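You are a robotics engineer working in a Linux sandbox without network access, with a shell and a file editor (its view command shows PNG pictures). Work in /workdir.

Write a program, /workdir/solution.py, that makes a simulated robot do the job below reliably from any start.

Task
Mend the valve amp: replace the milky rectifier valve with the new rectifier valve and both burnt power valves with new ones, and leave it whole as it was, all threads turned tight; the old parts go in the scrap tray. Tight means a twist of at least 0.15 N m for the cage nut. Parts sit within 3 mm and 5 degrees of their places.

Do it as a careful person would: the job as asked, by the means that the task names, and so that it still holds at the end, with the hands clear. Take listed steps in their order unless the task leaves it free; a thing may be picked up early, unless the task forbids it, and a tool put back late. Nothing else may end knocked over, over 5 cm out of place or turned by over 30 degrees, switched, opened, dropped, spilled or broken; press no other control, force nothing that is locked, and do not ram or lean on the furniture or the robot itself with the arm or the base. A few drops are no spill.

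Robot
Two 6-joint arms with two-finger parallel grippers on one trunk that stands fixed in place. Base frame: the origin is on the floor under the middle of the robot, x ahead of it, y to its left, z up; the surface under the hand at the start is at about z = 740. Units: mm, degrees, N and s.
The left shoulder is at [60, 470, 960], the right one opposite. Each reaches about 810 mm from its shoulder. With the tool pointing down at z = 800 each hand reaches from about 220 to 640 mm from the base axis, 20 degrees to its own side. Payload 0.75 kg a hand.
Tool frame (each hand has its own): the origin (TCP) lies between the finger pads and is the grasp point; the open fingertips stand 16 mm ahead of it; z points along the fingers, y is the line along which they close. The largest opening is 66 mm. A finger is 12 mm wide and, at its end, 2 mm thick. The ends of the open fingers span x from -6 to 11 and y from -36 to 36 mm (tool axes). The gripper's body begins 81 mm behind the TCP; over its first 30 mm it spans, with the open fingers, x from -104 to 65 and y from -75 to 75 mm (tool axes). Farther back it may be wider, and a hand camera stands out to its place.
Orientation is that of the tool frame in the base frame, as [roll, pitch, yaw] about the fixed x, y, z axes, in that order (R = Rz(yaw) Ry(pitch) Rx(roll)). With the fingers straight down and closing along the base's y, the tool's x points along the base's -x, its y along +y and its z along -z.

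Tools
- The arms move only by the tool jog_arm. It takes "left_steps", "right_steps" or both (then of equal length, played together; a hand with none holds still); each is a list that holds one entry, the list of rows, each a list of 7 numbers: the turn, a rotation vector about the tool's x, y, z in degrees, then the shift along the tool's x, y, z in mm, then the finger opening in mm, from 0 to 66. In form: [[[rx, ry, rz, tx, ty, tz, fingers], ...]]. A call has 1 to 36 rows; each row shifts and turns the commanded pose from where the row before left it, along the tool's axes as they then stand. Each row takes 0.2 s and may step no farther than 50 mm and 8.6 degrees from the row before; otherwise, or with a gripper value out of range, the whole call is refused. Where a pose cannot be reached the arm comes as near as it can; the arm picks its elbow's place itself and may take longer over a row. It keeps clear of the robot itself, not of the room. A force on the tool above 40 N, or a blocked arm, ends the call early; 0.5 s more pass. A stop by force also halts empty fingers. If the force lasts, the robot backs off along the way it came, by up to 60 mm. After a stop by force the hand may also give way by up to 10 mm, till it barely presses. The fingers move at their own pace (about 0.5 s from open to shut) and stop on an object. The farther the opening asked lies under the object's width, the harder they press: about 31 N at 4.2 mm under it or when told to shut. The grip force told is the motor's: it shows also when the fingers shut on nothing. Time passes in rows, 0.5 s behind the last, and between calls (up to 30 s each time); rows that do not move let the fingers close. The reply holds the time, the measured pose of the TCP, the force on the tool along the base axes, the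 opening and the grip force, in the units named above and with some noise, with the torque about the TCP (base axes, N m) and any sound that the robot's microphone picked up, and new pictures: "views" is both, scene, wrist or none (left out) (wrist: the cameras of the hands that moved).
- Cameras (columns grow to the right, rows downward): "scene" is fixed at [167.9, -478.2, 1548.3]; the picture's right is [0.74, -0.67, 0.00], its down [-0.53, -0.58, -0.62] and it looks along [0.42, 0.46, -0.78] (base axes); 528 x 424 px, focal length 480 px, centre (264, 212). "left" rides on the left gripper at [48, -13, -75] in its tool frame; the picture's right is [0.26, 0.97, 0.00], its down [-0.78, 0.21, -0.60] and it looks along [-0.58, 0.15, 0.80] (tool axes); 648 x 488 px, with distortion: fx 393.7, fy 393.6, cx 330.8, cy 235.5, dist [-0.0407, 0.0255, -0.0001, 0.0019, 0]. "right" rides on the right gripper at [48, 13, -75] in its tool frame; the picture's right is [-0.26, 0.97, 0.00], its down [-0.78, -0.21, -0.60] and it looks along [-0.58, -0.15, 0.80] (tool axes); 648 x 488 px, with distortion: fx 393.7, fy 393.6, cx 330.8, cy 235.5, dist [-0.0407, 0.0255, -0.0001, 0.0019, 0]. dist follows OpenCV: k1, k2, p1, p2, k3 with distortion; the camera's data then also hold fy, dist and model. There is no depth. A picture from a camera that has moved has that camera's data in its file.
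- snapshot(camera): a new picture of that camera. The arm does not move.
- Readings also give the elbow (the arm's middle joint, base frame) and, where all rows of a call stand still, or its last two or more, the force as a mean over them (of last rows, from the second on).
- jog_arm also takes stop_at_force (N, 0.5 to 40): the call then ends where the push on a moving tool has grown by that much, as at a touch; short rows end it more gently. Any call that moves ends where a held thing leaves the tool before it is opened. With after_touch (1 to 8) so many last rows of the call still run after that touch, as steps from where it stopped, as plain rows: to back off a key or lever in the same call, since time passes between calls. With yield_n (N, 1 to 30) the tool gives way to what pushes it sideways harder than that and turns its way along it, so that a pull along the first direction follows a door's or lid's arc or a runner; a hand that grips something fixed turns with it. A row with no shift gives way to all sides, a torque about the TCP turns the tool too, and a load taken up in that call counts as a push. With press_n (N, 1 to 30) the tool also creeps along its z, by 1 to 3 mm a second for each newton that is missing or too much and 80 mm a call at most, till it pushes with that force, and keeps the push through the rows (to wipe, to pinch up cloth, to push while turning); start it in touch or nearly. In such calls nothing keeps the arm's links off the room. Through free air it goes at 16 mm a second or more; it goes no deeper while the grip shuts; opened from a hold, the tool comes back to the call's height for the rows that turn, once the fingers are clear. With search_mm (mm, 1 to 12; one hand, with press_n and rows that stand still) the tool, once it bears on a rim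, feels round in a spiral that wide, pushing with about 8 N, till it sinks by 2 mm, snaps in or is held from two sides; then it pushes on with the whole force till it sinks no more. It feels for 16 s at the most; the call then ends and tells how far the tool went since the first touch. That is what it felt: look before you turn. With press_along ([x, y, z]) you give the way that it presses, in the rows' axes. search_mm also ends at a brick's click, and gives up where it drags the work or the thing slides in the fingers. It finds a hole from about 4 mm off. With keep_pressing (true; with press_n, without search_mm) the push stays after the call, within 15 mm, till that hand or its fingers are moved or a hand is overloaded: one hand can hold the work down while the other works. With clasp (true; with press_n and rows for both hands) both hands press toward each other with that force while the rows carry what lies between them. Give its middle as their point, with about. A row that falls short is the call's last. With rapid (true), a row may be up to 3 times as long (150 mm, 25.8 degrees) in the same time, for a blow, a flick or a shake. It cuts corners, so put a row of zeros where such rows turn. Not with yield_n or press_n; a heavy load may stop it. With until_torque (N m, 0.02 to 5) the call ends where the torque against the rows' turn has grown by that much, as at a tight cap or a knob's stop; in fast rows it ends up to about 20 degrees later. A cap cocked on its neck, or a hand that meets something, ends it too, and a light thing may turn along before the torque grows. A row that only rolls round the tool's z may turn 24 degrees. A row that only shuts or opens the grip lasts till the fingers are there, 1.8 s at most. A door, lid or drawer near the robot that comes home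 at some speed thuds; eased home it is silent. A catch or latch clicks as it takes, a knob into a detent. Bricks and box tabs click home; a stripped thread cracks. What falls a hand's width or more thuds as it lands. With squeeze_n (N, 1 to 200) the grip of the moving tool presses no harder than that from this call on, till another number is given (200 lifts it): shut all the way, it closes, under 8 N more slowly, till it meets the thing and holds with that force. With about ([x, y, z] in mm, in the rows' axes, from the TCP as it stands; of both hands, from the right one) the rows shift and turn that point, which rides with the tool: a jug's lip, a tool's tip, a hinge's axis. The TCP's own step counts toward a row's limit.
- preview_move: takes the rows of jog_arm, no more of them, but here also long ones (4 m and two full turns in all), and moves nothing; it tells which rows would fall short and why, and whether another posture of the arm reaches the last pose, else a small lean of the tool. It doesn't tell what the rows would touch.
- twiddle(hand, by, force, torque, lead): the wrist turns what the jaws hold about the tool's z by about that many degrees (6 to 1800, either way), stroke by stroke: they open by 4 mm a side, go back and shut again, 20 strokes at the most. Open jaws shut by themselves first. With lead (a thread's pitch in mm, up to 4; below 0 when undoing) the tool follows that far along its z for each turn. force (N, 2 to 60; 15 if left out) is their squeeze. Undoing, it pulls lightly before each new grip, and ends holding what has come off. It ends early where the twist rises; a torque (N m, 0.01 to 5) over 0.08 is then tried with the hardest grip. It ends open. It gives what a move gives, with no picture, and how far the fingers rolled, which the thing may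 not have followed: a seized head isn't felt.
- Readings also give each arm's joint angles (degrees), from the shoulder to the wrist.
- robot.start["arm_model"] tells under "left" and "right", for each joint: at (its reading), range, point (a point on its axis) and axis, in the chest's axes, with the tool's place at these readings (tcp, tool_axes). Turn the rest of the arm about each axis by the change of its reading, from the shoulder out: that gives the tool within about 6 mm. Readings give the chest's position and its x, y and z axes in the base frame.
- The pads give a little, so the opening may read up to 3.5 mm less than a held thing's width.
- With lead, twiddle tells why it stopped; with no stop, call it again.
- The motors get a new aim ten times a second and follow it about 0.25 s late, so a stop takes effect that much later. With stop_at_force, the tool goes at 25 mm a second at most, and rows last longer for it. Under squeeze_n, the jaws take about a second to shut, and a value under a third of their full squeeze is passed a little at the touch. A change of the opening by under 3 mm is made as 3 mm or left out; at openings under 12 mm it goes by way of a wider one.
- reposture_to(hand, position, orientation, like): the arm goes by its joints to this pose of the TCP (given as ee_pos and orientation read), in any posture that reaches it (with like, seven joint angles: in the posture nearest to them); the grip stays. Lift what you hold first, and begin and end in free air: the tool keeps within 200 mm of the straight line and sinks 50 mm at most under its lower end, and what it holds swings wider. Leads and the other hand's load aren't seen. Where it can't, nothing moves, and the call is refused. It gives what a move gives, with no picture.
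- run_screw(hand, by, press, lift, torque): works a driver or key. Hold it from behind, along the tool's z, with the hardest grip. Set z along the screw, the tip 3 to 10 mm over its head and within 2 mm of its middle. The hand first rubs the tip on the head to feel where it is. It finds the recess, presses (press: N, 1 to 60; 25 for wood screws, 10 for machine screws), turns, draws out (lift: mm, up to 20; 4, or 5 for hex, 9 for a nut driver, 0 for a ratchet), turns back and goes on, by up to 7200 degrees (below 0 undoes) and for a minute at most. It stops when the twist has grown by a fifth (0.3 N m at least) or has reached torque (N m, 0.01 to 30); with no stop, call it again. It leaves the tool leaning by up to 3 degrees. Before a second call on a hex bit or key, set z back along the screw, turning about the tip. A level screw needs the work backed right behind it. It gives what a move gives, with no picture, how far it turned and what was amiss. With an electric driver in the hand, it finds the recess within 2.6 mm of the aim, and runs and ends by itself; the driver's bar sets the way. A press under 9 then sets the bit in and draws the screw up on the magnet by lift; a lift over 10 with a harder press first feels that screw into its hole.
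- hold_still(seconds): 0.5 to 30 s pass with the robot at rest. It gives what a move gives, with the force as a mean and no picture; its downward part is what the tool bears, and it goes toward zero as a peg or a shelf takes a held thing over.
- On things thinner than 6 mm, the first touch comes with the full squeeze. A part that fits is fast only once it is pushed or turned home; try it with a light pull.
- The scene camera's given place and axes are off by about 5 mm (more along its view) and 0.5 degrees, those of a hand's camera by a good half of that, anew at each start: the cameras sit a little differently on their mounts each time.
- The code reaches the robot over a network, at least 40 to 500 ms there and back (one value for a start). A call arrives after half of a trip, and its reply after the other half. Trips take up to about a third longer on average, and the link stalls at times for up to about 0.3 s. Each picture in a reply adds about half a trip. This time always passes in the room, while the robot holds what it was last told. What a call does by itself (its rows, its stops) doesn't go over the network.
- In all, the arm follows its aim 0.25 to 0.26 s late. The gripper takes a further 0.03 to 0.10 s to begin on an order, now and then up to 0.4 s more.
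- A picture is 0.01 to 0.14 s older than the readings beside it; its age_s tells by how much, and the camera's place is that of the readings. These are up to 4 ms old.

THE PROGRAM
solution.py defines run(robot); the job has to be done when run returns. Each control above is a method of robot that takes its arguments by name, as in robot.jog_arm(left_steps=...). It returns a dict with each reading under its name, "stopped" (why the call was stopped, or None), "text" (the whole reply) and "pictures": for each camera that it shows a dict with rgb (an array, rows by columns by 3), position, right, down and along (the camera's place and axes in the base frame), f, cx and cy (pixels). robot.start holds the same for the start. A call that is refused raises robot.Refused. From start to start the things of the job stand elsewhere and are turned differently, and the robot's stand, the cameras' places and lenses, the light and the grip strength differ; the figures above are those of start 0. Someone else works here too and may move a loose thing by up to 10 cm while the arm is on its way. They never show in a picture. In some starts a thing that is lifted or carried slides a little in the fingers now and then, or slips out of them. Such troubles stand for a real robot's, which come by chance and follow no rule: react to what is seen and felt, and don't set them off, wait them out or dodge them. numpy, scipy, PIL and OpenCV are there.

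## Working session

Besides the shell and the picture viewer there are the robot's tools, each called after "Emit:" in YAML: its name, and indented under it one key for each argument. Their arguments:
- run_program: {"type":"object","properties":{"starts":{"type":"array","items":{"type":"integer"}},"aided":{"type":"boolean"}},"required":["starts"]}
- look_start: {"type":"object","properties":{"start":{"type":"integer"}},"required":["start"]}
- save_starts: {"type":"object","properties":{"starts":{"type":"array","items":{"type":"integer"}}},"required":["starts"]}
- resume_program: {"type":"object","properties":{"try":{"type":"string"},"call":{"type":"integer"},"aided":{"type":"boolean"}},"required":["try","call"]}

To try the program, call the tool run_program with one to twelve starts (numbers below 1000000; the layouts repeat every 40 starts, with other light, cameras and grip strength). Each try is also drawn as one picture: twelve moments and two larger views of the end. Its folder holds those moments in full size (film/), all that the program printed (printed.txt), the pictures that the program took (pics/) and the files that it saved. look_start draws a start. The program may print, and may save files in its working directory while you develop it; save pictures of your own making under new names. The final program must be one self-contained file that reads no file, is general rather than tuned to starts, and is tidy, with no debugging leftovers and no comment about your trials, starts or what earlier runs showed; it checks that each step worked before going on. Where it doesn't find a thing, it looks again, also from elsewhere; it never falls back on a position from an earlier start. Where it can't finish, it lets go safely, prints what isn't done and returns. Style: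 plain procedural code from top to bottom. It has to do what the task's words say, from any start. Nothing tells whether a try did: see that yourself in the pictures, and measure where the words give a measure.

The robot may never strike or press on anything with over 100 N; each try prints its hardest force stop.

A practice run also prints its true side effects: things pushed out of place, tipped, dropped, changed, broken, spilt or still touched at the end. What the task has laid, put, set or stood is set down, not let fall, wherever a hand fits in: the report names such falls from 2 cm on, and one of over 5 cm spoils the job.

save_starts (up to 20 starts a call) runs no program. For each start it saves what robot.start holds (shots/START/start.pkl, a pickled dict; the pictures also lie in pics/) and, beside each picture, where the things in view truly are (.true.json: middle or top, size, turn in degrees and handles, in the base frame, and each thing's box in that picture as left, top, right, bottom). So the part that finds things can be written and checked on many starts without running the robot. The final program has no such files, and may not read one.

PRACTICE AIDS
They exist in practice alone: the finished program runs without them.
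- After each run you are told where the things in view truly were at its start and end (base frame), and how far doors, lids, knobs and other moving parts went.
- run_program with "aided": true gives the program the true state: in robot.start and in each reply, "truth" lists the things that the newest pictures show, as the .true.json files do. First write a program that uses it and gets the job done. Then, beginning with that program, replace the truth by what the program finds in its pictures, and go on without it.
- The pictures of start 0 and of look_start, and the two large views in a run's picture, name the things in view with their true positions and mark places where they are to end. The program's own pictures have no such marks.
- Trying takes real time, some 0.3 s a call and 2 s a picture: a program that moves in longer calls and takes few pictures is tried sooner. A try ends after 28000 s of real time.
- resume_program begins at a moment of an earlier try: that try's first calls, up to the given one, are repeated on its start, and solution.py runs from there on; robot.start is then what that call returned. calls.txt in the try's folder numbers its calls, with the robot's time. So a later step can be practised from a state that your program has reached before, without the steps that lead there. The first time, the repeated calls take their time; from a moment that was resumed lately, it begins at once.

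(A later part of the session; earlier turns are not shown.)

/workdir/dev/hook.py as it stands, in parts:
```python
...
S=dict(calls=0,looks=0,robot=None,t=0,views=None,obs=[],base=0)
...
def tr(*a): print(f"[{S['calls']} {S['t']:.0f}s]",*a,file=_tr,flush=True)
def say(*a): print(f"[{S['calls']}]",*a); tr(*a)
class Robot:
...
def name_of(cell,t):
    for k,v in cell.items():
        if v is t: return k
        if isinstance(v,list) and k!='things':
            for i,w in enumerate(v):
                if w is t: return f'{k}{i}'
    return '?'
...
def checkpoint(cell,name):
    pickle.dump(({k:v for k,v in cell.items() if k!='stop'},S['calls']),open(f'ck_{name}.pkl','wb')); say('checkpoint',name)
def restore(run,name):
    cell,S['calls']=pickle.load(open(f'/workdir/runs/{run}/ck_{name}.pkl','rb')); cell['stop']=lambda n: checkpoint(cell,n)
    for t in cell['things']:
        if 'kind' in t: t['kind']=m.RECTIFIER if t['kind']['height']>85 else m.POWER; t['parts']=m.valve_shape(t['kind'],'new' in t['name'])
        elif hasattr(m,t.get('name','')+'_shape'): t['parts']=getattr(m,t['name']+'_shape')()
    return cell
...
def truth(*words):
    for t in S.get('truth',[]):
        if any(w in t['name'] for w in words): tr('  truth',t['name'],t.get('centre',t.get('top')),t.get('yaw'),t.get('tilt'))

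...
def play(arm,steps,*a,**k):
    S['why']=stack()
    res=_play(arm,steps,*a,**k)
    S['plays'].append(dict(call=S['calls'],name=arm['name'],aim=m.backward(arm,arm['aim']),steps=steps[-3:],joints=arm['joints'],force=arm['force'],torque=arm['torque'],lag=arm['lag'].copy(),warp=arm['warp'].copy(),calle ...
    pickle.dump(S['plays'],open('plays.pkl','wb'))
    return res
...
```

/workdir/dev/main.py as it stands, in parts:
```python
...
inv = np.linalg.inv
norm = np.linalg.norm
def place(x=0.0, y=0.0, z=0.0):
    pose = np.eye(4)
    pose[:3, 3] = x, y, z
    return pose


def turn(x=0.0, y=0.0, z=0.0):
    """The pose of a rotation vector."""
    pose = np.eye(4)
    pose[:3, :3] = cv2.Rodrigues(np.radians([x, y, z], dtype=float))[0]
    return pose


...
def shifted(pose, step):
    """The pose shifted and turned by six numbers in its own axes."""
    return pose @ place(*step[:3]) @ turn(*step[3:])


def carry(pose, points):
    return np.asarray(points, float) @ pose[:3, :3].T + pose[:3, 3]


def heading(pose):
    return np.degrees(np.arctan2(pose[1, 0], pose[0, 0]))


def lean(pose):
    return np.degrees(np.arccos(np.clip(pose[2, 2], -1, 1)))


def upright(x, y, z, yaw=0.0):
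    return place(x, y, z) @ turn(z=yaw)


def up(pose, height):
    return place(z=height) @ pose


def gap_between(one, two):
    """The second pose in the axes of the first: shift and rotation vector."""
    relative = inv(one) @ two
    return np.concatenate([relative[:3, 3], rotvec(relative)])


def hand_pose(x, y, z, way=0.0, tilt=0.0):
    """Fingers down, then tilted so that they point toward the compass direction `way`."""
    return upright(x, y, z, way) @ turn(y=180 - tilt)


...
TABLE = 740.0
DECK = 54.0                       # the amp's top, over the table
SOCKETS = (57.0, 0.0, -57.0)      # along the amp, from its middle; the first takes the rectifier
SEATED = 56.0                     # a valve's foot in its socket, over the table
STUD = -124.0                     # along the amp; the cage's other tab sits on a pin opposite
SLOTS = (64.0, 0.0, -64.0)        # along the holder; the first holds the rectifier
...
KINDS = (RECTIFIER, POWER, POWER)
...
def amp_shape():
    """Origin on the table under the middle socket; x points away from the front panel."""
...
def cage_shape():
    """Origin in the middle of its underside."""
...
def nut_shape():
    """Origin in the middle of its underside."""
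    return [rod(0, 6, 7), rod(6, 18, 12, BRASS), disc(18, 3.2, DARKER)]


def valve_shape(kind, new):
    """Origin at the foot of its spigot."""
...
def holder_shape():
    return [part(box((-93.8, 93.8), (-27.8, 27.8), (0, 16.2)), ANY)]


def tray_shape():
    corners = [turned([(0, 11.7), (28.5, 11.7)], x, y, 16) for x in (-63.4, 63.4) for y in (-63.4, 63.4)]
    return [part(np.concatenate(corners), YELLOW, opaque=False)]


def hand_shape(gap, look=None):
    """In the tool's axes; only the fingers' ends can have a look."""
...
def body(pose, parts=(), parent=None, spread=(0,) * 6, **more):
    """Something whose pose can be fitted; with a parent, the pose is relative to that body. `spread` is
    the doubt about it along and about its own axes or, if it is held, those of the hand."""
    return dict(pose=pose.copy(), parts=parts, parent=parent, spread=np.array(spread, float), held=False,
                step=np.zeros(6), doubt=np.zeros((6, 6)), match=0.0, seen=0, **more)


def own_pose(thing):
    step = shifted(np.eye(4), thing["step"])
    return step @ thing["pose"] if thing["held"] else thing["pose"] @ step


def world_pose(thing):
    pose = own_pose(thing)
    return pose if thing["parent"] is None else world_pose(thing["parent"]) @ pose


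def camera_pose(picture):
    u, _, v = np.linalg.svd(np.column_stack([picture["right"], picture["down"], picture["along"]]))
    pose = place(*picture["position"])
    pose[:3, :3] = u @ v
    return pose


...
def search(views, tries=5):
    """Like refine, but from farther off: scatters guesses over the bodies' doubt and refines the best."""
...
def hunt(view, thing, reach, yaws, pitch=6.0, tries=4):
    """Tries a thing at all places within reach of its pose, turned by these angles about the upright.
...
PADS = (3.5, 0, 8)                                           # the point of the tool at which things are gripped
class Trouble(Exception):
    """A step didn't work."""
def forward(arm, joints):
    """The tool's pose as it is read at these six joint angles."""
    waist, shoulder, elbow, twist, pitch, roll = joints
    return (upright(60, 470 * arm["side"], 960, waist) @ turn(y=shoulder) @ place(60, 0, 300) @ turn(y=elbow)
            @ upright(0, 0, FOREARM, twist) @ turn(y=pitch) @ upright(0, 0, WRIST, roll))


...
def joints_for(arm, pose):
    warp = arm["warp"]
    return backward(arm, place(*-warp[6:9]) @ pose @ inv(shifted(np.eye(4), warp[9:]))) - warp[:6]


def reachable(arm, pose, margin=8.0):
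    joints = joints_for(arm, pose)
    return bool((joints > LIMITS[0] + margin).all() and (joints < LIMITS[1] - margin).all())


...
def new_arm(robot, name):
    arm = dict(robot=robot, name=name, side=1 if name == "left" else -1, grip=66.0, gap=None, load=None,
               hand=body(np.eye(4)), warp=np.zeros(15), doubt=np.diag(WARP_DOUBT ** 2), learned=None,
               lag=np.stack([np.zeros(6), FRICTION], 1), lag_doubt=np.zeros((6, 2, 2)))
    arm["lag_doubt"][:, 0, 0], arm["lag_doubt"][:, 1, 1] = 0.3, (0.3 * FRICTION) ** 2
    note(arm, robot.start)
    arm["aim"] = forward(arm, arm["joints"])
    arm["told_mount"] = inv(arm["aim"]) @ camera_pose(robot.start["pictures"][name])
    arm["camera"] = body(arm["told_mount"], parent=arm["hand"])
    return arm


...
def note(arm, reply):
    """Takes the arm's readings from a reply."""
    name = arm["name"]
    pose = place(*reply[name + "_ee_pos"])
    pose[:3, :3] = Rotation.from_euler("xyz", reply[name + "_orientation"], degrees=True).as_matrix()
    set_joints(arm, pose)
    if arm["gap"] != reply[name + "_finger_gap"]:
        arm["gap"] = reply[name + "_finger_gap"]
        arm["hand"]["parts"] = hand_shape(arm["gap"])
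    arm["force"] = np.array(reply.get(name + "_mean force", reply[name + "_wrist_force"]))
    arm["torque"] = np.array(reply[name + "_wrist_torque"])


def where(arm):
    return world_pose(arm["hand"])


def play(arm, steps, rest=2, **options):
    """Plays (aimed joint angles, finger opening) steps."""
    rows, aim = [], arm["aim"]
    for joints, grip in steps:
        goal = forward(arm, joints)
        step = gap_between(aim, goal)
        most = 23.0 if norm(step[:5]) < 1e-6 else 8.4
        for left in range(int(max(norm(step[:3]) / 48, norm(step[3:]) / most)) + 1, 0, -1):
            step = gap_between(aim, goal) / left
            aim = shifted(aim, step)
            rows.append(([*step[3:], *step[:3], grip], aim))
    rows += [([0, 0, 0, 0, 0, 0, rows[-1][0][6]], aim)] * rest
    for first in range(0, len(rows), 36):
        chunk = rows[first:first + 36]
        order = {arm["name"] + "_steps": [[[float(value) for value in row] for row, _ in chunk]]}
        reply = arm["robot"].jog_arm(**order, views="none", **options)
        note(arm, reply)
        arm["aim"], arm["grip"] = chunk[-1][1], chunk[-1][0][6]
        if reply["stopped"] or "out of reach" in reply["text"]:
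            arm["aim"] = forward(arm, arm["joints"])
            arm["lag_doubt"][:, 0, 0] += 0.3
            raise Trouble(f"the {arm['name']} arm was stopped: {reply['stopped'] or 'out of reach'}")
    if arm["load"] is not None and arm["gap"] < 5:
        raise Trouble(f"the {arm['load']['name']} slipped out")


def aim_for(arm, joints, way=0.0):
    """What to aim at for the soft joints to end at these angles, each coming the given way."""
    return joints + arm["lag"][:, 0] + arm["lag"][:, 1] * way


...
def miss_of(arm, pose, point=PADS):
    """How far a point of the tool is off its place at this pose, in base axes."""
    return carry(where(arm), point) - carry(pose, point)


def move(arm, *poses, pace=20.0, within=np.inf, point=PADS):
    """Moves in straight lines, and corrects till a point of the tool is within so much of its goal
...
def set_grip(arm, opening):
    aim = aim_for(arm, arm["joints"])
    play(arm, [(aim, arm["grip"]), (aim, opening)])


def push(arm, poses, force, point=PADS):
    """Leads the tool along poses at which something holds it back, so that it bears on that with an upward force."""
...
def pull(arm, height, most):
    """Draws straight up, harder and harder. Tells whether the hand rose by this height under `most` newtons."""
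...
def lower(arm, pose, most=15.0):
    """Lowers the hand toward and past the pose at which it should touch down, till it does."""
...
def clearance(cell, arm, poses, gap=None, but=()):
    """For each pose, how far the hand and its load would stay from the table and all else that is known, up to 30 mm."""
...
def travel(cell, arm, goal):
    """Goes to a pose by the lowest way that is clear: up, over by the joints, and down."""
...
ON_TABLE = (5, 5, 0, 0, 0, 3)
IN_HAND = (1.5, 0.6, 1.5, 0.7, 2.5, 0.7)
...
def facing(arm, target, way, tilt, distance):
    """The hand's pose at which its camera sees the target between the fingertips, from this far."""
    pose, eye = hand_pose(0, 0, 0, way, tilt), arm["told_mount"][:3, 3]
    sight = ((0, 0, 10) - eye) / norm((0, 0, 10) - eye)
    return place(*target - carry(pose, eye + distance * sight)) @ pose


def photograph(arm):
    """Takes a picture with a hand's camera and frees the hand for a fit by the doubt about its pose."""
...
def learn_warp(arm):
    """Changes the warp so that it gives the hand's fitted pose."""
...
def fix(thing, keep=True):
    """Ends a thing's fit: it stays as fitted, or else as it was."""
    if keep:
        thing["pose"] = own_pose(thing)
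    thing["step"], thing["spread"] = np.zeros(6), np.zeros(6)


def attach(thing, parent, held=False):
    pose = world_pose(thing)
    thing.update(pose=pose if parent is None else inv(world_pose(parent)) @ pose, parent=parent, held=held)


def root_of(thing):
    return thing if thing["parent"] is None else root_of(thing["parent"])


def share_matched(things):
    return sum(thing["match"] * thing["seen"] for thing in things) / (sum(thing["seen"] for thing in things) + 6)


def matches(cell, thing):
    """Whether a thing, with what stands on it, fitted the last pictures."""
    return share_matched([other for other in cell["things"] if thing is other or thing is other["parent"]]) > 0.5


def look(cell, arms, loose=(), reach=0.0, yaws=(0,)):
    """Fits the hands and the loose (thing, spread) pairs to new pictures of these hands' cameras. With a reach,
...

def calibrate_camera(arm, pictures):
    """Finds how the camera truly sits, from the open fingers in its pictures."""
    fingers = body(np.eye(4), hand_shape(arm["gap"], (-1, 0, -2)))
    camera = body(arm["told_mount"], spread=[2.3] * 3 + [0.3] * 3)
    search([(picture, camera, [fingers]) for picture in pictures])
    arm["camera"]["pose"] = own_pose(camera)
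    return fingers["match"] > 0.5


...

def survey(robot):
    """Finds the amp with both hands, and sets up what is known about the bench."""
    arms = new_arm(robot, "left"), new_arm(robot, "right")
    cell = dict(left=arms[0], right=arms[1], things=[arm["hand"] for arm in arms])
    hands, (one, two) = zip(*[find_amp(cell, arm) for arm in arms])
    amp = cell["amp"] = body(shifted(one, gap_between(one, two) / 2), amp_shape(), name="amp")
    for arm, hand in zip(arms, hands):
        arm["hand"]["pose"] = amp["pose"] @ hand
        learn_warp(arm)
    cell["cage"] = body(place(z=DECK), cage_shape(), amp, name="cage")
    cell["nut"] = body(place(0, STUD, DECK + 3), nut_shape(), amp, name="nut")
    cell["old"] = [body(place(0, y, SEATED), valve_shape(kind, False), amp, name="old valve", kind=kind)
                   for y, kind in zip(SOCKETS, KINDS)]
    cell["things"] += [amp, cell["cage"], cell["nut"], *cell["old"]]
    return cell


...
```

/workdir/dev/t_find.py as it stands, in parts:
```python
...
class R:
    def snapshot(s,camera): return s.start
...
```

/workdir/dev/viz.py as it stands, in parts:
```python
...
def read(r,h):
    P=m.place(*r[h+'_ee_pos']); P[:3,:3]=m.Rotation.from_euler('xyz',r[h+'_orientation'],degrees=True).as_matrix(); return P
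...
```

```bash
cd /workdir; python3 - <<'E'
import re
p='src/d_arm.py'; s=open(p).read()
s=s.replace('''gap=None, load=None,
''','''gap=None, load=None, heard="",
''')
s=s.replace('''    arm["torque"] = np.array(reply[name + "_wrist_torque"])
''','''    arm["heard"] += str(reply.get("heard", ""))
''')
s=s.replace('''    """Plays (aimed joint angles, finger opening) steps."""
''','''    """Plays (aimed joint angles, finger opening) steps. Tells whether they ended at a torque that was asked for."""
''')
s=s.replace('''            arm["lag_doubt"][:, 0, 0] += 0.3
            raise Trouble(f"the {arm['name']} arm was stopped: {reply['stopped'] or 'out of reach'}")
    if arm["load"] is not None and arm["gap"] < 5:
        raise Trouble(f"the {arm['load']['name']} slipped out")
''','''            arm["lag_doubt"][:, 0, 0] += 0.3
            if "torque grew" in str(reply["stopped"]):
                return True
            raise Trouble(f"the {arm['name']} arm was stopped: {reply['stopped'] or 'out of reach'}")
    if arm["load"] is not None and arm["gap"] < 5:
        raise Trouble(f"the {arm['load']['name']} slipped out")
    return False
''')
open(p,'w').write(s)

p='src/e_look.py'; s=open(p).read()
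a=s.index('def calibrate_camera'); b=s.index('def survey')
s=s[:a]+'''def calibrate_camera(arm):
    """Finds how the camera truly sits, from the fingers in its pictures at several openings."""
    robot, name = arm["robot"], arm["name"]
    shots = [(robot.start["pictures"][name], robot.start[name + "_finger_gap"])]
    for opening in (20, 42, 66):
        set_grip(arm, opening)
        shots.append((robot.snapshot(camera=name)["pictures"][name], arm["gap"]))
    arm["told_mount"] = inv(forward(arm, arm["joints"])) @ camera_pose(shots[-1][0])
    camera = body(arm["told_mount"], spread=[2.6] * 3 + [0.3] * 3)
    fingers = [body(np.eye(4), hand_shape(gap, (-1, 0, -2))) for _, gap in shots]
    search([(picture, camera, [pair]) for (picture, _), pair in zip(shots, fingers)], 8)
    arm["camera"]["pose"] = own_pose(camera)
    return share_matched(fingers) > 0.65


def find_amp(cell, arm):
    """Seeks the amp with a hand's camera. Gives the hand's pose in the amp's axes, and the amp's pose."""
    for y, way in ((0, 30), (-90, 25), (90, 30), (0, 45)):
        travel(cell, arm, facing(arm, (520, y, TABLE + 40), -way * arm["side"], 8, 450))
        if not calibrate_camera(arm):
            continue
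        picture = photograph(arm)
        amp = body(place(520, 0, TABLE), amp_shape(), spread=(8, 8, 0, 0, 0, 3))
        cage = body(place(z=DECK), cage_shape(), amp)
        arm["hand"]["spread"] = np.array([6, 6, 6, 3, 3, 1.0])
        hunt((picture, arm["camera"], [arm["hand"], amp, cage]), amp, 168, np.arange(-30, 31, 6.0), 8.0)
        hand = inv(own_pose(amp)) @ where(arm)
        fix(arm["hand"], False)
        if amp["seen"] > 100 and min(share_matched([amp]), share_matched([cage])) > 0.5 and share_matched([amp, cage]) > 0.65:
            return hand, own_pose(amp)
    raise Trouble("the amp wasn't found")


'''
open(p,'w').write(s.rstrip()+'\n')
E
cat > src/f_job.py <<'E'


# ---------------------------------------------------------------- handling things

def bearing(arm, pose):
    """The compass direction from an arm's shoulder to a place."""
    return np.degrees(np.arctan2(pose[1, 3] - 470 * arm["side"], pose[0, 3] - 60))


def park(cell, arm):
    travel(cell, arm, hand_pose(290, 330 * arm["side"], 1050, -30 * arm["side"], 10))


def find(cell, arm, thing):
    """Looks for a thing on the table around where it should be, and again from elsewhere."""
    yaws = [0] if thing is cell["nut"] else range(-40, 41, 5)
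    for x, y, aside in ((0, 0, 0), (-70, 0, -30), (0, 90, 25), (0, -90, -25), (70, 0, 30)):
        middle = place(x, y, 30) @ thing["pose"]
        lookout = facing(arm, middle[:3, 3], bearing(arm, middle) + aside, 0, 380)
        if reachable(arm, lookout):
            travel(cell, arm, lookout)
            if look(cell, [arm], [(thing, ON_TABLE)], 140, yaws):
                return
    raise Trouble(f"the {thing['name']} wasn't found")


def sight(cell, arm, thing):
    """Looks at a thing from nearby. Tells whether it is still about where it was."""
    root = root_of(thing)
    return look(cell, [arm], [] if root is cell["amp"] else [(root, ON_TABLE)]) and matches(cell, thing)


def grip_at(height, way, tilt):
    """A hand's pose, in a thing's axes, that has the pads on its upright axis."""
    return hand_pose(0, 0, height, way, tilt) @ inv(place(*PADS))


def choose_grip(cell, arm, thing, grips):
    """The first of these grips on a thing that is within reach and clear of all else."""
    for room in (5, 1):
        for grip in grips:
            pose = world_pose(thing) @ grip
            poses = [pose, pose @ place(z=-35), pose @ place(z=-70), up(pose, 50)]
            if (all(reachable(arm, pose) for pose in poses)
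                    and clearance(cell, arm, poses, thing["width"] + 16, [thing]).min() > room):
                return grip
    raise Trouble(f"the {thing['name']} can't be reached")


def approach(cell, arm, thing, grips):
    """Brings the open fingers around a thing, by sight. Gives the grip that it chose."""
    for _ in range(3):
        grip = choose_grip(cell, arm, thing, grips)
        travel(cell, arm, world_pose(thing) @ grip @ place(z=-70))
        if sight(cell, arm, thing):
            move(arm, world_pose(thing) @ grip @ place(z=-35), within=3)
            if sight(cell, arm, thing):
                set_grip(arm, thing["width"] + 16)
                move(arm, world_pose(thing) @ grip, pace=10, within=1.6)
                return grip
            move(arm, where(arm) @ place(z=-40))
        find(cell, arm, root_of(thing))
    raise Trouble(f"the {thing['name']} isn't in its place")


def lift(arm, thing, grip, height, most):
    """Shuts the fingers on a thing and draws it up. Tells whether it rose by this height under `most` newtons."""
    set_grip(arm, 0)
    if abs(arm["gap"] + 1.6 - thing["width"]) > 2.6:
        raise Trouble(f"the fingers missed the {thing['name']}")
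    in_hand = inv(where(arm)) @ world_pose(thing)
    in_hand[1, 3] -= carry(in_hand @ grip, PADS)[1]
    if not pull(arm, height, most):
        return False
    thing.update(pose=in_hand, parent=arm["hand"], held=True)
    arm["load"] = thing
    arm["lag_doubt"][:, 0, 0] += 0.1
    move(arm, up(where(arm), 34 - height), pace=10)
    return True


def take(cell, arm, thing, grips, most=20):
    """Takes a thing up out of its place, unless the hand holds it already."""
    if arm["load"] is not thing and not lift(arm, thing, approach(cell, arm, thing, grips), 14, most):
        raise Trouble(f"the {thing['name']} is held fast")


def let_go(arm, parent, slack):
    """Opens the fingers by so much; the load stays on its new parent."""
    if arm["load"] is not None:
        attach(arm["load"], parent)
    arm["load"] = None
    arm["lag_doubt"][:, 0, 0] += 0.1
    set_grip(arm, min(arm["gap"] + slack, 66))


def release(arm, parent=None):
    """Lets go and backs away."""
    let_go(arm, parent, 16)
    move(arm, up(where(arm) @ place(z=-45), 25), pace=12)
    set_grip(arm, 66)


def set_aside(cell, arm, spot):
    """Stands the load on the table."""
    thing = arm["load"]
    travel(cell, arm, up(spot, 40) @ inv(thing["pose"]))
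    look(cell, [arm], [(thing, IN_HAND)])
    move(arm, up(spot, 12) @ inv(thing["pose"]), within=4)
    lower(arm, spot @ inv(thing["pose"]))
    release(arm)
    thing["pose"] = upright(*thing["pose"][:2, 3], TABLE, heading(thing["pose"]))
    if not sight(cell, arm, thing):
        find(cell, arm, thing)


def mate(cell, arms, home, depth):
    """Lines the first arm's load up over its home on the amp, by sight, and feels it onto what guides it there.
    `depth` is how far above its home it first touches. Gives the hand's pose that has it home."""
    arm, thing = arms[0], arms[0]["load"]

    def goal(height, x=0.0, y=0.0):
        return place(x, y, height) @ cell["amp"]["pose"] @ home @ inv(thing["pose"])

    seen = False
    for height in (depth + 14, depth + 5, depth + 5, depth + 5, depth + 5):
        move(arm, goal(height), pace=10, within=3.0 if height > depth + 5 else 1.0, point=thing["pose"][:3, 3])
        if look(cell, arms, [(thing, IN_HAND)]):
            seen = True
            if height == depth + 5 and norm(miss_of(arm, goal(height), thing["pose"][:3, 3])[:2]) < 1.2:
                break
    if not seen:
        raise Trouble(f"the {thing['name']} can't be seen in the fingers")
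    for radius in (0, 0, 1.5, 2.5, 3.5):
        angles = np.radians(np.arange(0, 541, 30)) if radius else ()
        ring = [goal(depth - 2, radius * np.cos(a), radius * np.sin(a)) for a in angles]
        push(arm, [goal(depth - 2), *ring, goal(depth - 2)], -3, thing["pose"][:3, 3])
        if miss_of(arm, goal(depth), thing["pose"][:3, 3])[2] < -2.5:
            return goal(0)
    raise Trouble(f"the {thing['name']} didn't go on")


def is_home(cell, arms, thing, home, spread):
    """Looks whether a thing that was let go sits at its home on the amp."""
    thing["pose"] = home
    seen = look(cell, arms, [(thing, spread)])
    return seen and norm(gap_between(home, thing["pose"])[:3]) < 2.2 and lean(thing["pose"]) < 3.5


# ---------------------------------------------------------------- the steps of the job

NUT_GRIP = hand_pose(0, 0, 13.5, 90, 15) @ place(-2, 0, -10)
CAGE_GRIPS = [grip_at(114, 90, tilt) for tilt in (40, 32, 48)]
NUT_HOME, CAGE_HOME = place(0, STUD, DECK + 3), place(z=DECK)


def survey(cell):
    """Finds the amp with both hands, then the scrap tray to its left and the holder of new valves to its right."""
    arms = cell["left"], cell["right"]
    cell["things"] = [arm["hand"] for arm in arms]
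    hands, (one, two) = zip(*[find_amp(cell, arm) for arm in arms])
    amp = body(shifted(one, gap_between(one, two) / 2), amp_shape(), name="amp")
    for arm, hand in zip(arms, hands):
        arm["hand"]["pose"] = amp["pose"] @ hand
        learn_warp(arm)
    tray = body(amp["pose"] @ place(0, 300), tray_shape(), name="scrap tray")
    holder = body(amp["pose"] @ place(-20, -250), holder_shape(), name="valve holder")
    cage = body(CAGE_HOME, cage_shape(), amp, name="cage", width=15.0)
    nut = body(NUT_HOME, nut_shape(), amp, name="nut", width=24.0)
    old = [body(place(0, y, SEATED), valve_shape(kind, False), amp, name="old valve", kind=kind, width=2 * kind["glass"])
           for y, kind in zip(SOCKETS, KINDS)]
    new = [body(place(x, 0, 4), valve_shape(kind, True), holder, name="new valve", kind=kind, width=2 * kind["glass"])
           for x, kind in zip(SLOTS, KINDS)]
    cell.update(amp=amp, tray=tray, holder=holder, cage=cage, nut=nut, old=old, new=new)
    cell["things"] += [amp, tray, holder, cage, nut, *old, *new]
    find(cell, cell["left"], tray)
    find(cell, cell["right"], holder)
    park(cell, cell["left"])


def twirl(arm, pose, way, strokes):
    """Turns the nut by strokes of the wrist, an eighth of a turn each; way 1 tightens. The hand ends open."""
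    aim, half = aim_for(arm, joints_for(arm, pose)), np.eye(6)[5] * 30 * way
    stroke = [(aim - half, 33), (aim - half, 33), (aim - half, 0), (aim + half, 0), (aim + half, 0), (aim + half, 33)]
    play(arm, stroke * strokes + [(aim, 33)])


def take_nut_off(cell):
    right, nut = cell["right"], cell["nut"]
    if nut["parent"] is cell["amp"]:
        approach(cell, right, nut, [NUT_GRIP])
        for turns in (2, 2, 1, 1, 1, 1, 1, 1, 1):
            twirl(right, world_pose(nut) @ NUT_GRIP, -1, 8 * turns)
            nut["pose"] = up(NUT_HOME, min(nut["pose"][2, 3] - NUT_HOME[2, 3] + turns, 6))
            if lift(right, nut, NUT_GRIP, 5, 7):
                break
            set_grip(right, 33)
            move(right, world_pose(nut) @ NUT_GRIP, within=1.5)
        else:
            raise Trouble("the nut doesn't come off")
    if right["load"] is nut:
        set_aside(cell, right, cell["amp"]["pose"] @ place(-130, -60))


def take_cage_off(cell):
    right, cage = cell["right"], cell["cage"]
    if cage["parent"] is not None:
        take(cell, right, cage, CAGE_GRIPS, 15)
        for height in (45, 110):
            move(right, cell["amp"]["pose"] @ up(CAGE_HOME, height) @ inv(cage["pose"]), pace=10, within=4)
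        set_aside(cell, right, cell["amp"]["pose"] @ place(-230, 0))
    park(cell, right)


def scrap_valve(cell, number):
    left, tray, valve = cell["left"], cell["tray"], cell["old"][number]
    kind, way = valve["kind"], bearing(left, world_pose(valve)) - heading(world_pose(valve))
    take(cell, left, valve, [grip_at(kind["height"] - 26, way, tilt) for tilt in (42, 46, 50, 54)], 32)

    def lay():
        pose = hand_pose(0, 0, 0, 180, -40)
        middle, base = carry(pose @ valve["pose"], [(0, 0, kind["height"] / 2), (0, 0, 12)])
        return tray["pose"] @ place(-middle[0], 38 * (1 - number) - middle[1], 4 + kind["base"] - base[2]) @ pose

    travel(cell, left, up(lay(), 70))
    if not look(cell, [left], [(tray, ON_TABLE), (valve, IN_HAND)]):
        find(cell, left, tray)
        travel(cell, left, up(lay(), 70))
    move(left, up(lay(), 40), up(lay(), 14), pace=15, within=3)
    lower(left, lay())
    let_go(left, tray, 9)
    move(left, up(where(left), 60), pace=15)
    set_grip(left, 66)
    move(left, up(where(left), 50))
    look(cell, [left], [(valve, (8, 8, 4, 8, 8, 0)), (tray, ON_TABLE)])
    cell["things"] = [thing for thing in cell["things"] if thing is not valve]


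def fit_valve(cell, number):
    left, right, amp, valve = cell["left"], cell["right"], cell["amp"], cell["new"][number]
    home = place(0, SOCKETS[number], SEATED)
    take(cell, right, valve, [grip_at(valve["kind"]["height"] - 26, way, tilt) for way in (55, 65, 45) for tilt in (30, 36)], 32)
    travel(cell, left, facing(left, carry(amp["pose"] @ home, (0, 0, 25)), -50, 15, 280))
    travel(cell, right, amp["pose"] @ up(home, 40) @ inv(valve["pose"]))
    goal = mate(cell, [right, left], home, 12)
    right["heard"] = ""
    for force in range(6, 43, 4):
        push(right, [goal], -force)
        if "snap" in right["heard"] or right["force"][2] > 30:
            break
    snapped = "snap" in right["heard"]
    release(right, amp)
    if not is_home(cell, [right, left], valve, home, (1, 1, 3, 2, 2, 0)) and not snapped:
        raise Trouble("a new valve isn't down in its socket")
    valve["pose"] = home


def put_cage_on(cell):
    left, right, amp, cage = cell["left"], cell["right"], cell["amp"], cell["cage"]
    park(cell, left)
    take(cell, right, cage, CAGE_GRIPS)
    travel(cell, right, amp["pose"] @ up(CAGE_HOME, 112) @ inv(cage["pose"]))
    travel(cell, left, facing(left, carry(amp["pose"], (0, 50, 110)), -35, 15, 330))
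    for height in (105, 60):
        look(cell, [right, left], [(cage, IN_HAND)])
        move(right, amp["pose"] @ up(CAGE_HOME, height) @ inv(cage["pose"]), pace=10, within=2.5)
    lower(right, mate(cell, [right, left], CAGE_HOME, 14))
    release(right, amp)
    if not is_home(cell, [right, left], cage, CAGE_HOME, (2, 2, 3, 2, 2, 1)):
        raise Trouble("the cage isn't down on the amp")
    cage["pose"] = CAGE_HOME


def put_nut_on(cell):
    right, amp, nut = cell["right"], cell["amp"], cell["nut"]
    park(cell, cell["left"])
    way = bearing(right, world_pose(nut)) - heading(world_pose(nut)) - 90
    take(cell, right, nut, [turn(z=way + aside) @ NUT_GRIP for aside in (0, 30, -30, 60, -60)])
    nut["pose"] = nut["pose"] @ turn(z=heading(inv(nut["pose"])) - heading(NUT_GRIP))
    travel(cell, right, amp["pose"] @ up(NUT_HOME, 40) @ inv(nut["pose"]))
    goal = mate(cell, [right], NUT_HOME, 12.5)
    push(right, [up(goal, 5)], -3)
    let_go(right, amp, 11)
    nut["pose"] = up(NUT_HOME, 6)


def tighten_nut(cell):
    pass


STEPS = [("find the amp, the scrap tray and the new valves", survey),
         ("take the cage nut off", take_nut_off),
         ("take the cage off", take_cage_off),
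         ("scrap the milky rectifier valve", scrap_valve, 0),
         ("scrap the first burnt power valve", scrap_valve, 1),
         ("scrap the second burnt power valve", scrap_valve, 2),
         ("fit the new rectifier valve", fit_valve, 0),
         ("fit the first new power valve", fit_valve, 1),
         ("fit the second new power valve", fit_valve, 2),
         ("put the cage back", put_cage_on),
         ("put the cage nut back", put_nut_on),
         ("turn the cage nut tight", tighten_nut)]
E
python3 - <<'E'
p='/workdir/dev/hook.py'; s=open(p).read()
s=s.replace("torque=arm['torque'],","")
s=s.replace("""        elif hasattr(m,t.get('name','')+'_shape'): t['parts']=getattr(m,t['name']+'_shape')()""","""        elif hasattr(m,t.get('name',' ').split(' ')[-1]+'_shape'): t['parts']=getattr(m,t['name'].split(' ')[-1]+'_shape')()""")
s=s.replace("; cell['stop']=lambda n: checkpoint(cell,n)","")
s=s.replace("say('checkpoint',name)","tr('checkpoint',name)")
s+='''
_cal=m.calibrate_camera
def calibrate_camera(arm):
    ok=_cal(arm); tr('CAL',arm['name'],ok,m.gap_between(arm['told_mount'],arm['camera']['pose']),[round(v[2][0]['match'],2) for v in S['views']]); return ok
m.calibrate_camera=calibrate_camera
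_home=m.is_home
def is_home(cell,arms,thing,home,spread):
    ok=_home(cell,arms,thing,home,spread); tr('HOME',name_of(cell,thing),ok,m.gap_between(home,thing['pose'])); return ok
m.is_home=is_home
'''
open(p,'w').write(s)
E
cat > solution.py <<'E'
import sys; sys.path.insert(0,'/workdir/dev')
import hook; from hook import say,checkpoint,rel,truth,tr,S
from main import *
import main as m, viz
def run(robot):
    robot=hook.Robot(robot)
    cell=dict(left=new_arm(robot,'left'),right=new_arm(robot,'right'))
    for k,(text,step,*args) in enumerate(STEPS):
        step(cell,*args); checkpoint(cell,f's{k}'); truth('amplifier')
E
./build.sh; python3 -c "
import sys; sys.path.insert(0,'dev'); import main as m
print(m.heading(m.NUT_GRIP), m.heading(m.turn(z=20)@m.NUT_GRIP))"
```

```text
-90.00000000000001 -70.00000000000001
```

Emit:
run_program:
  starts: [5,6,21,12]
  aided: true

```text
start 5: the program crashed; ended at 523 s after 187 calls; force stops 0; side effects: va valve0 is still touched; picture: runs/028_start5/film.png
truly, at the start (base frame, mm): valve cage middle [501.0, -50.0, 854.0], turned -90.0 degrees; new rectifier valve middle [579.0, -283.0, 789.0], turned -82.0 degrees; new power valve middle [515.0, -292.0, 785.0], turned -82.0 degrees; new power valve middle [452.0, -301.0, 785.0], turned -82.0 degrees; cage nut middle [501.0, -174.0, 806.0], turned -90.0 degrees; milky rectifier valve middle [501.0, 7.0, 841.0], turned -90.0 degrees; burnt power valve middle [501.0, -50.0, 837.0], turned -90.0 degrees; burnt power valve middle [501.0, -107.0, 837.0], turned -90.0 degrees; scrap tray top [537.0, 230.0, 744.0], turned -90.0 degrees; valve holder middle [515.0, -292.0, 748.0], turned -82.0 degrees; valve amplifier middle [540.0, -50.0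, 800.0], turned -90.0 degrees; scrap tray middle [537.0, 230.0, 755.0], turned -90.0 degrees; tailpiece spacer middle [472.0, -385.0, 746.0], turned -90.0 degrees
truly, at the end (base frame, mm): valve cage middle [271.0, -50.0, 800.0], turned -90.0 degrees; new rectifier valve middle [583.0, -281.0, 825.0], turned -82.0 degrees; new power valve middle [519.0, -291.0, 785.0], turned -82.0 degrees; new power valve middle [455.0, -301.0, 785.0], turned -82.0 degrees; cage nut middle [371.0, -110.0, 749.0], turned -85.0 degrees; milky rectifier valve middle [536.0, 272.0, 761.0], turned 83.0 degrees; burnt power valve middle [537.0, 232.0, 759.0], turned 86.0 degrees; burnt power valve middle [534.0, 193.0, 759.0], turned 87.0 degrees; scrap tray top [537.0, 230.0, 744.0], turned -90.0 degrees; valve holder middle [519.0, -291.0, 748.0], turned -82.0 degrees; tone knob middle [582.0, -385.0, 750.0], turned -90.0 degrees; thumb nut middle [527.0, -385.0, 748.0], turned -90.0 degrees; tailpiece spacer middle [472.0, -385.0, 746.0], turned -90.0 degrees; volume knob middle [582.0, -440.0, 750.0], turned -90.0 degrees; switch tip middle [637.0, -440.0, 750.0], turned -90.0 degrees; tone knob middle [637.0, -495.0, 750.0], turned -90.0 degrees
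Traceback (most recent call last):
  File "solution.py", line 9, in run
    step(cell,*args); checkpoint(cell,f's{k}'); truth('amplifier')
    ~~~~^^^^^^^^^^^^
  File "/workdir/dev/main.py", line 1128, in fit_valve
    travel(cell, right, amp["pose"] @ up(home, 40) @ inv(valve["pose"]))
    ~~~~~~^^^^^^^^^^^^^^^^^^^^^^^^^^^^^^^^^^^^^^^^^^^^^^^^^^^^^^^^^^^^^^
  File "/workdir/dev/main.py", line 749, in travel
    raise Trouble(f"the {arm['name']} arm finds no clear way")
main.Trouble: the right arm finds no clear way

start 6: the program ran to its end; ended at 805 s after 356 calls; force stops 0; side effects: none; picture: runs/028_start6/film.png
truly, at the start (base frame, mm): valve cage middle [501.0, -50.0, 854.0], turned -90.0 degrees; new rectifier valve middle [522.0, -277.0, 789.0], turned -85.0 degrees; new power valve middle [458.0, -283.0, 785.0], turned -85.0 degrees; new power valve middle [395.0, -288.0, 785.0], turned -85.0 degrees; cage nut middle [501.0, -174.0, 806.0], turned -90.0 degrees; milky rectifier valve middle [501.0, 7.0, 841.0], turned -90.0 degrees; burnt power valve middle [501.0, -50.0, 837.0], turned -90.0 degrees; burnt power valve middle [501.0, -107.0, 837.0], turned -90.0 degrees; scrap tray top [537.0, 230.0, 744.0], turned -90.0 degrees; valve holder middle [458.0, -283.0, 748.0], turned -85.0 degrees; valve amplifier middle [540.0, -50.0, 800.0], turned -90.0 degrees; thumb nut middle [527.0, -385.0, 748.0], turned -90.0 degrees
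truly, at the end (base frame, mm): valve cage middle [501.0, -49.0, 854.0], turned -90.0 degrees; new rectifier valve middle [501.0, 8.0, 841.0], turned -90.0 degrees; new power valve middle [500.0, -49.0, 837.0], turned -90.0 degrees; new power valve middle [500.0, -106.0, 837.0], turned -92.0 degrees; cage nut middle [499.0, -173.0, 812.0], turned -48.0 degrees; milky rectifier valve middle [533.0, 266.0, 761.0], turned 83.0 degrees; burnt power valve middle [533.0, 227.0, 759.0], turned 80.0 degrees; burnt power valve middle [536.0, 187.0, 759.0], turned 88.0 degrees; scrap tray top [536.0, 227.0, 744.0], turned -89.0 degrees; valve holder middle [467.0, -281.0, 748.0], turned -84.0 degrees; valve amplifier middle [539.0, -50.0, 800.0], turned -90.0 degrees; tone knob middle [582.0, -385.0, 750.0], turned -90.0 degrees; leaflet middle [785.0, -113.0, 873.0], turned -95.0 degrees; power plug middle [310.0, 515.0, 746.0], turned 80.0 degrees; power plug middle [310.0, 555.0, 746.0], turned -60.0 degrees; power lead middle [409.0, 535.0, 743.0]
[166] look failed in scrap_valve

start 21: the program crashed; ended at 510 s after 183 calls; force stops 0; side effects: va valve0 is still touched; picture: runs/028_start21/film.png
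truly, at the start (base frame, mm): valve cage middle [501.0, -50.0, 854.0], turned -90.0 degrees; new rectifier valve middle [609.0, -313.0, 789.0], turned -96.0 degrees; new power valve middle [545.0, -307.0, 785.0], turned -96.0 degrees; new power valve middle [481.0, -301.0, 785.0], turned -96.0 degrees; cage nut middle [501.0, -174.0, 806.0], turned -90.0 degrees; milky rectifier valve middle [501.0, 7.0, 841.0], turned -90.0 degrees; burnt power valve middle [501.0, -50.0, 837.0], turned -90.0 degrees; burnt power valve middle [501.0, -107.0, 837.0], turned -90.0 degrees; scrap tray top [537.0, 230.0, 744.0], turned -90.0 degrees; power plug middle [310.0, 630.0, 746.0], turned -60.0 degrees; power lead middle [409.0, 610.0, 743.0]; power lead middle [409.0, 535.0, 743.0]; pedalboard middle [455.0, 930.0, 782.0], turned -90.0 degrees
truly, at the end (base frame, mm): valve cage middle [273.0, -48.0, 800.0], turned -90.0 degrees; new rectifier valve middle [613.0, -312.0, 827.0], turned -96.0 degrees; new power valve middle [549.0, -307.0, 785.0], turned -95.0 degrees; new power valve middle [486.0, -301.0, 785.0], turned -95.0 degrees; milky rectifier valve middle [536.0, 270.0, 761.0], turned 83.0 degrees; burnt power valve middle [538.0, 232.0, 759.0], turned 77.0 degrees; burnt power valve middle [538.0, 190.0, 759.0], turned 87.0 degrees; scrap tray top [537.0, 228.0, 744.0], turned -89.0 degrees; valve holder middle [549.0, -307.0, 748.0], turned -95.0 degrees; tone knob middle [582.0, -385.0, 750.0], turned -90.0 degrees; thumb nut middle [527.0, -385.0, 748.0], turned -90.0 degrees; valve amplifier middle [539.0, -50.0, 800.0], turned -90.0 degrees; scrap tray middle [537.0, 228.0, 755.0], turned -89.0 degrees; leaflet middle [806.0, -84.0, 873.0], turned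 -90.0 degrees
Traceback (most recent call last):
  File "solution.py", line 9, in run
    step(cell,*args); checkpoint(cell,f's{k}'); truth('amplifier')
    ~~~~^^^^^^^^^^^^
  File "/workdir/dev/main.py", line 1128, in fit_valve
    travel(cell, right, amp["pose"] @ up(home, 40) @ inv(valve["pose"]))
    ~~~~~~^^^^^^^^^^^^^^^^^^^^^^^^^^^^^^^^^^^^^^^^^^^^^^^^^^^^^^^^^^^^^^
  File "/workdir/dev/main.py", line 749, in travel
    raise Trouble(f"the {arm['name']} arm finds no clear way")
main.Trouble: the right arm finds no clear way

start 12: the program ran to its end; ended at 737 s after 324 calls; force stops 0; side effects: none; picture: runs/028_start12/film.png
truly, at the start (base frame, mm): valve cage middle [501.0, -50.0, 854.0], turned -90.0 degrees; new rectifier valve middle [527.0, -285.0, 789.0], turned -105.0 degrees; new power valve middle [465.0, -268.0, 785.0], turned -105.0 degrees; new power valve middle [404.0, -251.0, 785.0], turned -105.0 degrees; cage nut middle [501.0, -174.0, 806.0], turned -90.0 degrees; milky rectifier valve middle [501.0, 7.0, 841.0], turned -90.0 degrees; burnt power valve middle [501.0, -50.0, 837.0], turned -90.0 degrees; burnt power valve middle [501.0, -107.0, 837.0], turned -90.0 degrees; scrap tray top [537.0, 230.0, 744.0], turned -90.0 degrees; valve holder middle [465.0, -268.0, 748.0], turned -105.0 degrees; valve amplifier middle [540.0, -50.0, 800.0], turned -90.0 degrees; tailpiece spacer middle [472.0, -385.0, 746.0], turned -90.0 degrees; thumb nut middle [527.0, -385.0, 748.0], turned -90.0 degrees
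truly, at the end (base frame, mm): valve cage middle [501.0, -49.0, 854.0], turned -90.0 degrees; new rectifier valve middle [501.0, 7.0, 841.0], turned -91.0 degrees; new power valve middle [500.0, -50.0, 837.0], turned -90.0 degrees; new power valve middle [500.0, -107.0, 837.0], turned -93.0 degrees; cage nut middle [500.0, -174.0, 812.0], turned -44.0 degrees; milky rectifier valve middle [538.0, 267.0, 761.0], turned 80.0 degrees; burnt power valve middle [536.0, 227.0, 759.0], turned 81.0 degrees; burnt power valve middle [538.0, 187.0, 759.0], turned 87.0 degrees; scrap tray top [537.0, 227.0, 744.0], turned -89.0 degrees; valve holder middle [477.0, -262.0, 748.0], turned -104.0 degrees; valve amplifier middle [539.0, -50.0, 800.0], turned -90.0 degrees; thumb nut middle [527.0, -385.0, 748.0], turned -90.0 degrees; tailpiece spacer middle [472.0, -385.0, 746.0], turned -90.0 degrees; tone knob middle [582.0, -385.0, 750.0], turned -90.0 degrees; thumb nut middle [527.0, -440.0, 748.0], turned -90.0 degrees; thumbwheel middle [472.0, -440.0, 746.0], turned -90.0 degrees
```

```bash
cd /workdir; for s in 6 12; do grep -E "CAL|HOME|checkpoint|heard|FAILED" runs/028_start$s/trace.txt | cut -c1-170; done; tail -8 runs/028_start5/trace.txt | cut -c1-200; python3 dev/ev.py 028_start6 028_start12 028_start5 028_start21 2>&1 | tail -30
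```

```text
[7 9s] CAL left True [ 1.6  1.2  5.2  0.   0.1 -0. ] [np.float64(0.93), np.float64(0.65), np.float64(0.83), np.float64(0.98)]
[15 21s] CAL right True [-2.6  0.1  0.7  0.  -0.   0.1] [np.float64(0.81), np.float64(0.68), np.float64(0.87), np.float64(0.96)]
[21 38s] checkpoint s0
[74 256s] checkpoint s1
[100 312s] checkpoint s2
[108 328s] push<pull l 7  [502.1  12.2 867.9] F [-3.6  3.4 -2.4] Tz 0.01 gap 30.6  {'heard': 'pop'}
[123 360s] checkpoint s3
[132 381s] push<pull l 7  [501.4 -44.3 861. ] F [-0.3  1.  -2. ] Tz -0.02 gap 27.0  {'heard': 'pop'}
[145 408s] checkpoint s4
[153 427s] push<pull l 7  [ 500.9 -101.   861.8] F [-3.5  5.1 -2.7] Tz 0.0 gap 26.7  {'heard': 'pop'}
[166 456s] LOOK scrap_valve FAILED amp 0.83/143 l[-1.1  2.7 -0.1 -0.1 -0.1 -0. ] old2 0.49/78 d[ 0.  0.  0. -0. -0. -0.] tray 1.00/149 d[-0.  0.  0.  0.  0.  0.] 2.6s
[166 456s] checkpoint s5
[197 518s] push<fit_valve r 7  [501.2   8.8 864.4] F [ 1.7  1.8 23.9] Tz 0.03 gap 30.3  {'heard': 'snap'}
[202 525s] HOME new0 True [-0.2 -0.1 -0.  -0.3 -0.   0. ]
[202 525s] checkpoint s6
[234 584s] push<fit_valve r 7  [498.4 -48.  855.7] F [-0.8 -0.2 22.3] Tz -0.07 gap 27.0  {'heard': 'snap'}
[239 590s] HOME new1 True [-0.2 -0.  -0.1  0.1  0.2  0. ]
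[239 590s] checkpoint s7
[268 646s] push<fit_valve r 7  [ 498.6 -103.3  858. ] F [ 0.  -1.2 24.1] Tz 0.04 gap 27.3  {'heard': 'snap'}
[273 652s] HOME new2 True [-0.1 -0.2  0.  -0.  -0.   0. ]
[273 652s] checkpoint s8
[327 746s] HOME cage True [ 0.9 -0.1 -0.4 -0.5 -0.5 -0.2]
[327 746s] checkpoint s9
[356 805s] checkpoint s10
[356 805s] checkpoint s11
[7 8s] CAL left True [-1.1 -0.6 -5.   0.1 -0.1 -0. ] [np.float64(0.92), np.float64(0.61), np.float64(0.84), np.float64(0.94)]
[15 19s] CAL right True [-0.8 -5.8  1.   0.4  0.1  0.1] [np.float64(0.75), np.float64(0.63), np.float64(0.84), np.float64(0.94)]
[21 35s] checkpoint s0
[72 246s] checkpoint s1
[98 299s] checkpoint s2
[106 314s] push<pull l 7  [500.    8.8 864.8] F [-4.3  4.8 -2.4] Tz 0.0 gap 30.5  {'heard': 'pop'}
[121 344s] checkpoint s3
[130 364s] push<pull l 7  [499.8 -46.3 857.5] F [ 1.9 -1.8 -2.2] Tz 0.0 gap 27.0  {'heard': 'pop'}
[142 389s] checkpoint s4
[150 408s] push<pull l 7  [ 498.8 -102.6  851. ] F [-2.5  3.  -3.2] Tz -0.02 gap 27.0  {'heard': 'pop'}
[163 435s] checkpoint s5
[190 491s] push<fit_valve r 7  [501.8   2.6 865.3] F [ 0.1 -0.5 22.7] Tz -0.01 gap 30.2  {'heard': 'snap'}
[195 497s] HOME new0 True [-0.1 -0.   0.  -0.2  0.   0. ]
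[195 497s] checkpoint s6
[220 545s] push<fit_valve r 7  [501.7 -52.4 858.3] F [ 0.3  0.  22.2] Tz -0.03 gap 27.0  {'heard': 'snap'}
[225 551s] HOME new1 True [-0.1 -0.  -0.1  0.1  0.1  0. ]
[225 551s] checkpoint s7
[250 600s] push<fit_valve r 7  [ 500.9 -109.2  860.7] F [ 1.8  0.9 25.1] Tz 0.14 gap 26.7  {'heard': 'snap'}
[255 607s] HOME new2 True [-0.2 -0.3 -0.1 -0.2  0.1  0. ]
[255 607s] checkpoint s8
[301 688s] HOME cage True [ 0.8  0.5  0.3 -0.2 -0.5  0. ]
[301 688s] checkpoint s9
[324 737s] checkpoint s10
[324 737s] checkpoint s11
[180 503s] set_grip<lift r 4  [ 578.7 -285.   817.9] F [-1.3 -0.1  0. ] Tz 0.04 gap 30.2  
[181 505s] push<pull r 7  [ 582.5 -283.3  821.9] F [-0.2 -0.3 -2.4] Tz -0.07 gap 30.2  
[182 507s] push<pull r 7  [ 582.  -283.9  825.6] F [ 5.2  1.1 -2.5] Tz -0.02 gap 30.2  
[183 509s] push<pull r 7  [ 580.9 -284.1  827.3] F [ 3.   0.6 -2.9] Tz -0.06 gap 30.2  
[184 511s] push<pull r 7  [ 581.2 -282.9  831.3] F [-0.1  0.1 -2.6] Tz 0.02 gap 30.2  
[185 514s] push<pull r 7  [ 582.9 -282.7  837.5] F [ 3.4  0.7 -2.5] Tz 0.0 gap 30.2  
[186 516s] move<lift r 8  [ 581.9 -282.5  852.3] F [-0.9 -1.  -1.7] Tz -0.05 gap 30.2  
[187 523s] travel<fit_valve l 30  [399.1  96.3 956.6] F [ 2.  -2.2  0.2] Tz -0.04 gap 65.8  
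('amp', 17) 927 0.95 p10 0.94
('amp', 18) 1102 0.99 p10 0.95
('amp', 19) 630 0.98 p10 0.93
('amp', 20) 21 1.00 p10 0.00
('amp', 21) 846 0.85 p10 0.68
('amp', 22) 79 0.99 p10 0.00
('amp', 23) 1012 0.71 p10 0.39
('amp', 24) 123 0.99 p10 0.00
('cage', 1) 2873 0.58 p10 0.42
('cage', 2) 4601 0.89 p10 0.75
('cage', 3) 720 0.87 p10 0.74
('cage', 4) 57 0.84 p10 0.00
('cage', 5) 480 0.84 p10 0.54
('cage', 6) 19 0.47 p10 0.00
('holder', 0) 1215 0.74 p10 0.57
('newP', 1) 1822 0.72 p10 0.63
('newP', 3) 2426 0.63 p10 0.49
('newP', 4) 1385 0.89 p10 0.71
('newP', 5) 1486 0.72 p10 0.61
('newR', 1) 1895 0.71 p10 0.56
('newR', 3) 1804 0.66 p10 0.55
('newR', 4) 1267 0.95 p10 0.91
('newR', 5) 1311 0.77 p10 0.65
('nut', 1) 1372 0.80 p10 0.61
('nut', 2) 355 0.90 p10 1.00
('oldP', 1) 1186 0.87 p10 0.63
('oldP', 2) 3487 0.62 p10 0.45
('oldR', 1) 367 0.86 p10 0.77
('oldR', 2) 1427 0.93 p10 0.89
('tray', 0) 3354 0.96 p10 0.74
```

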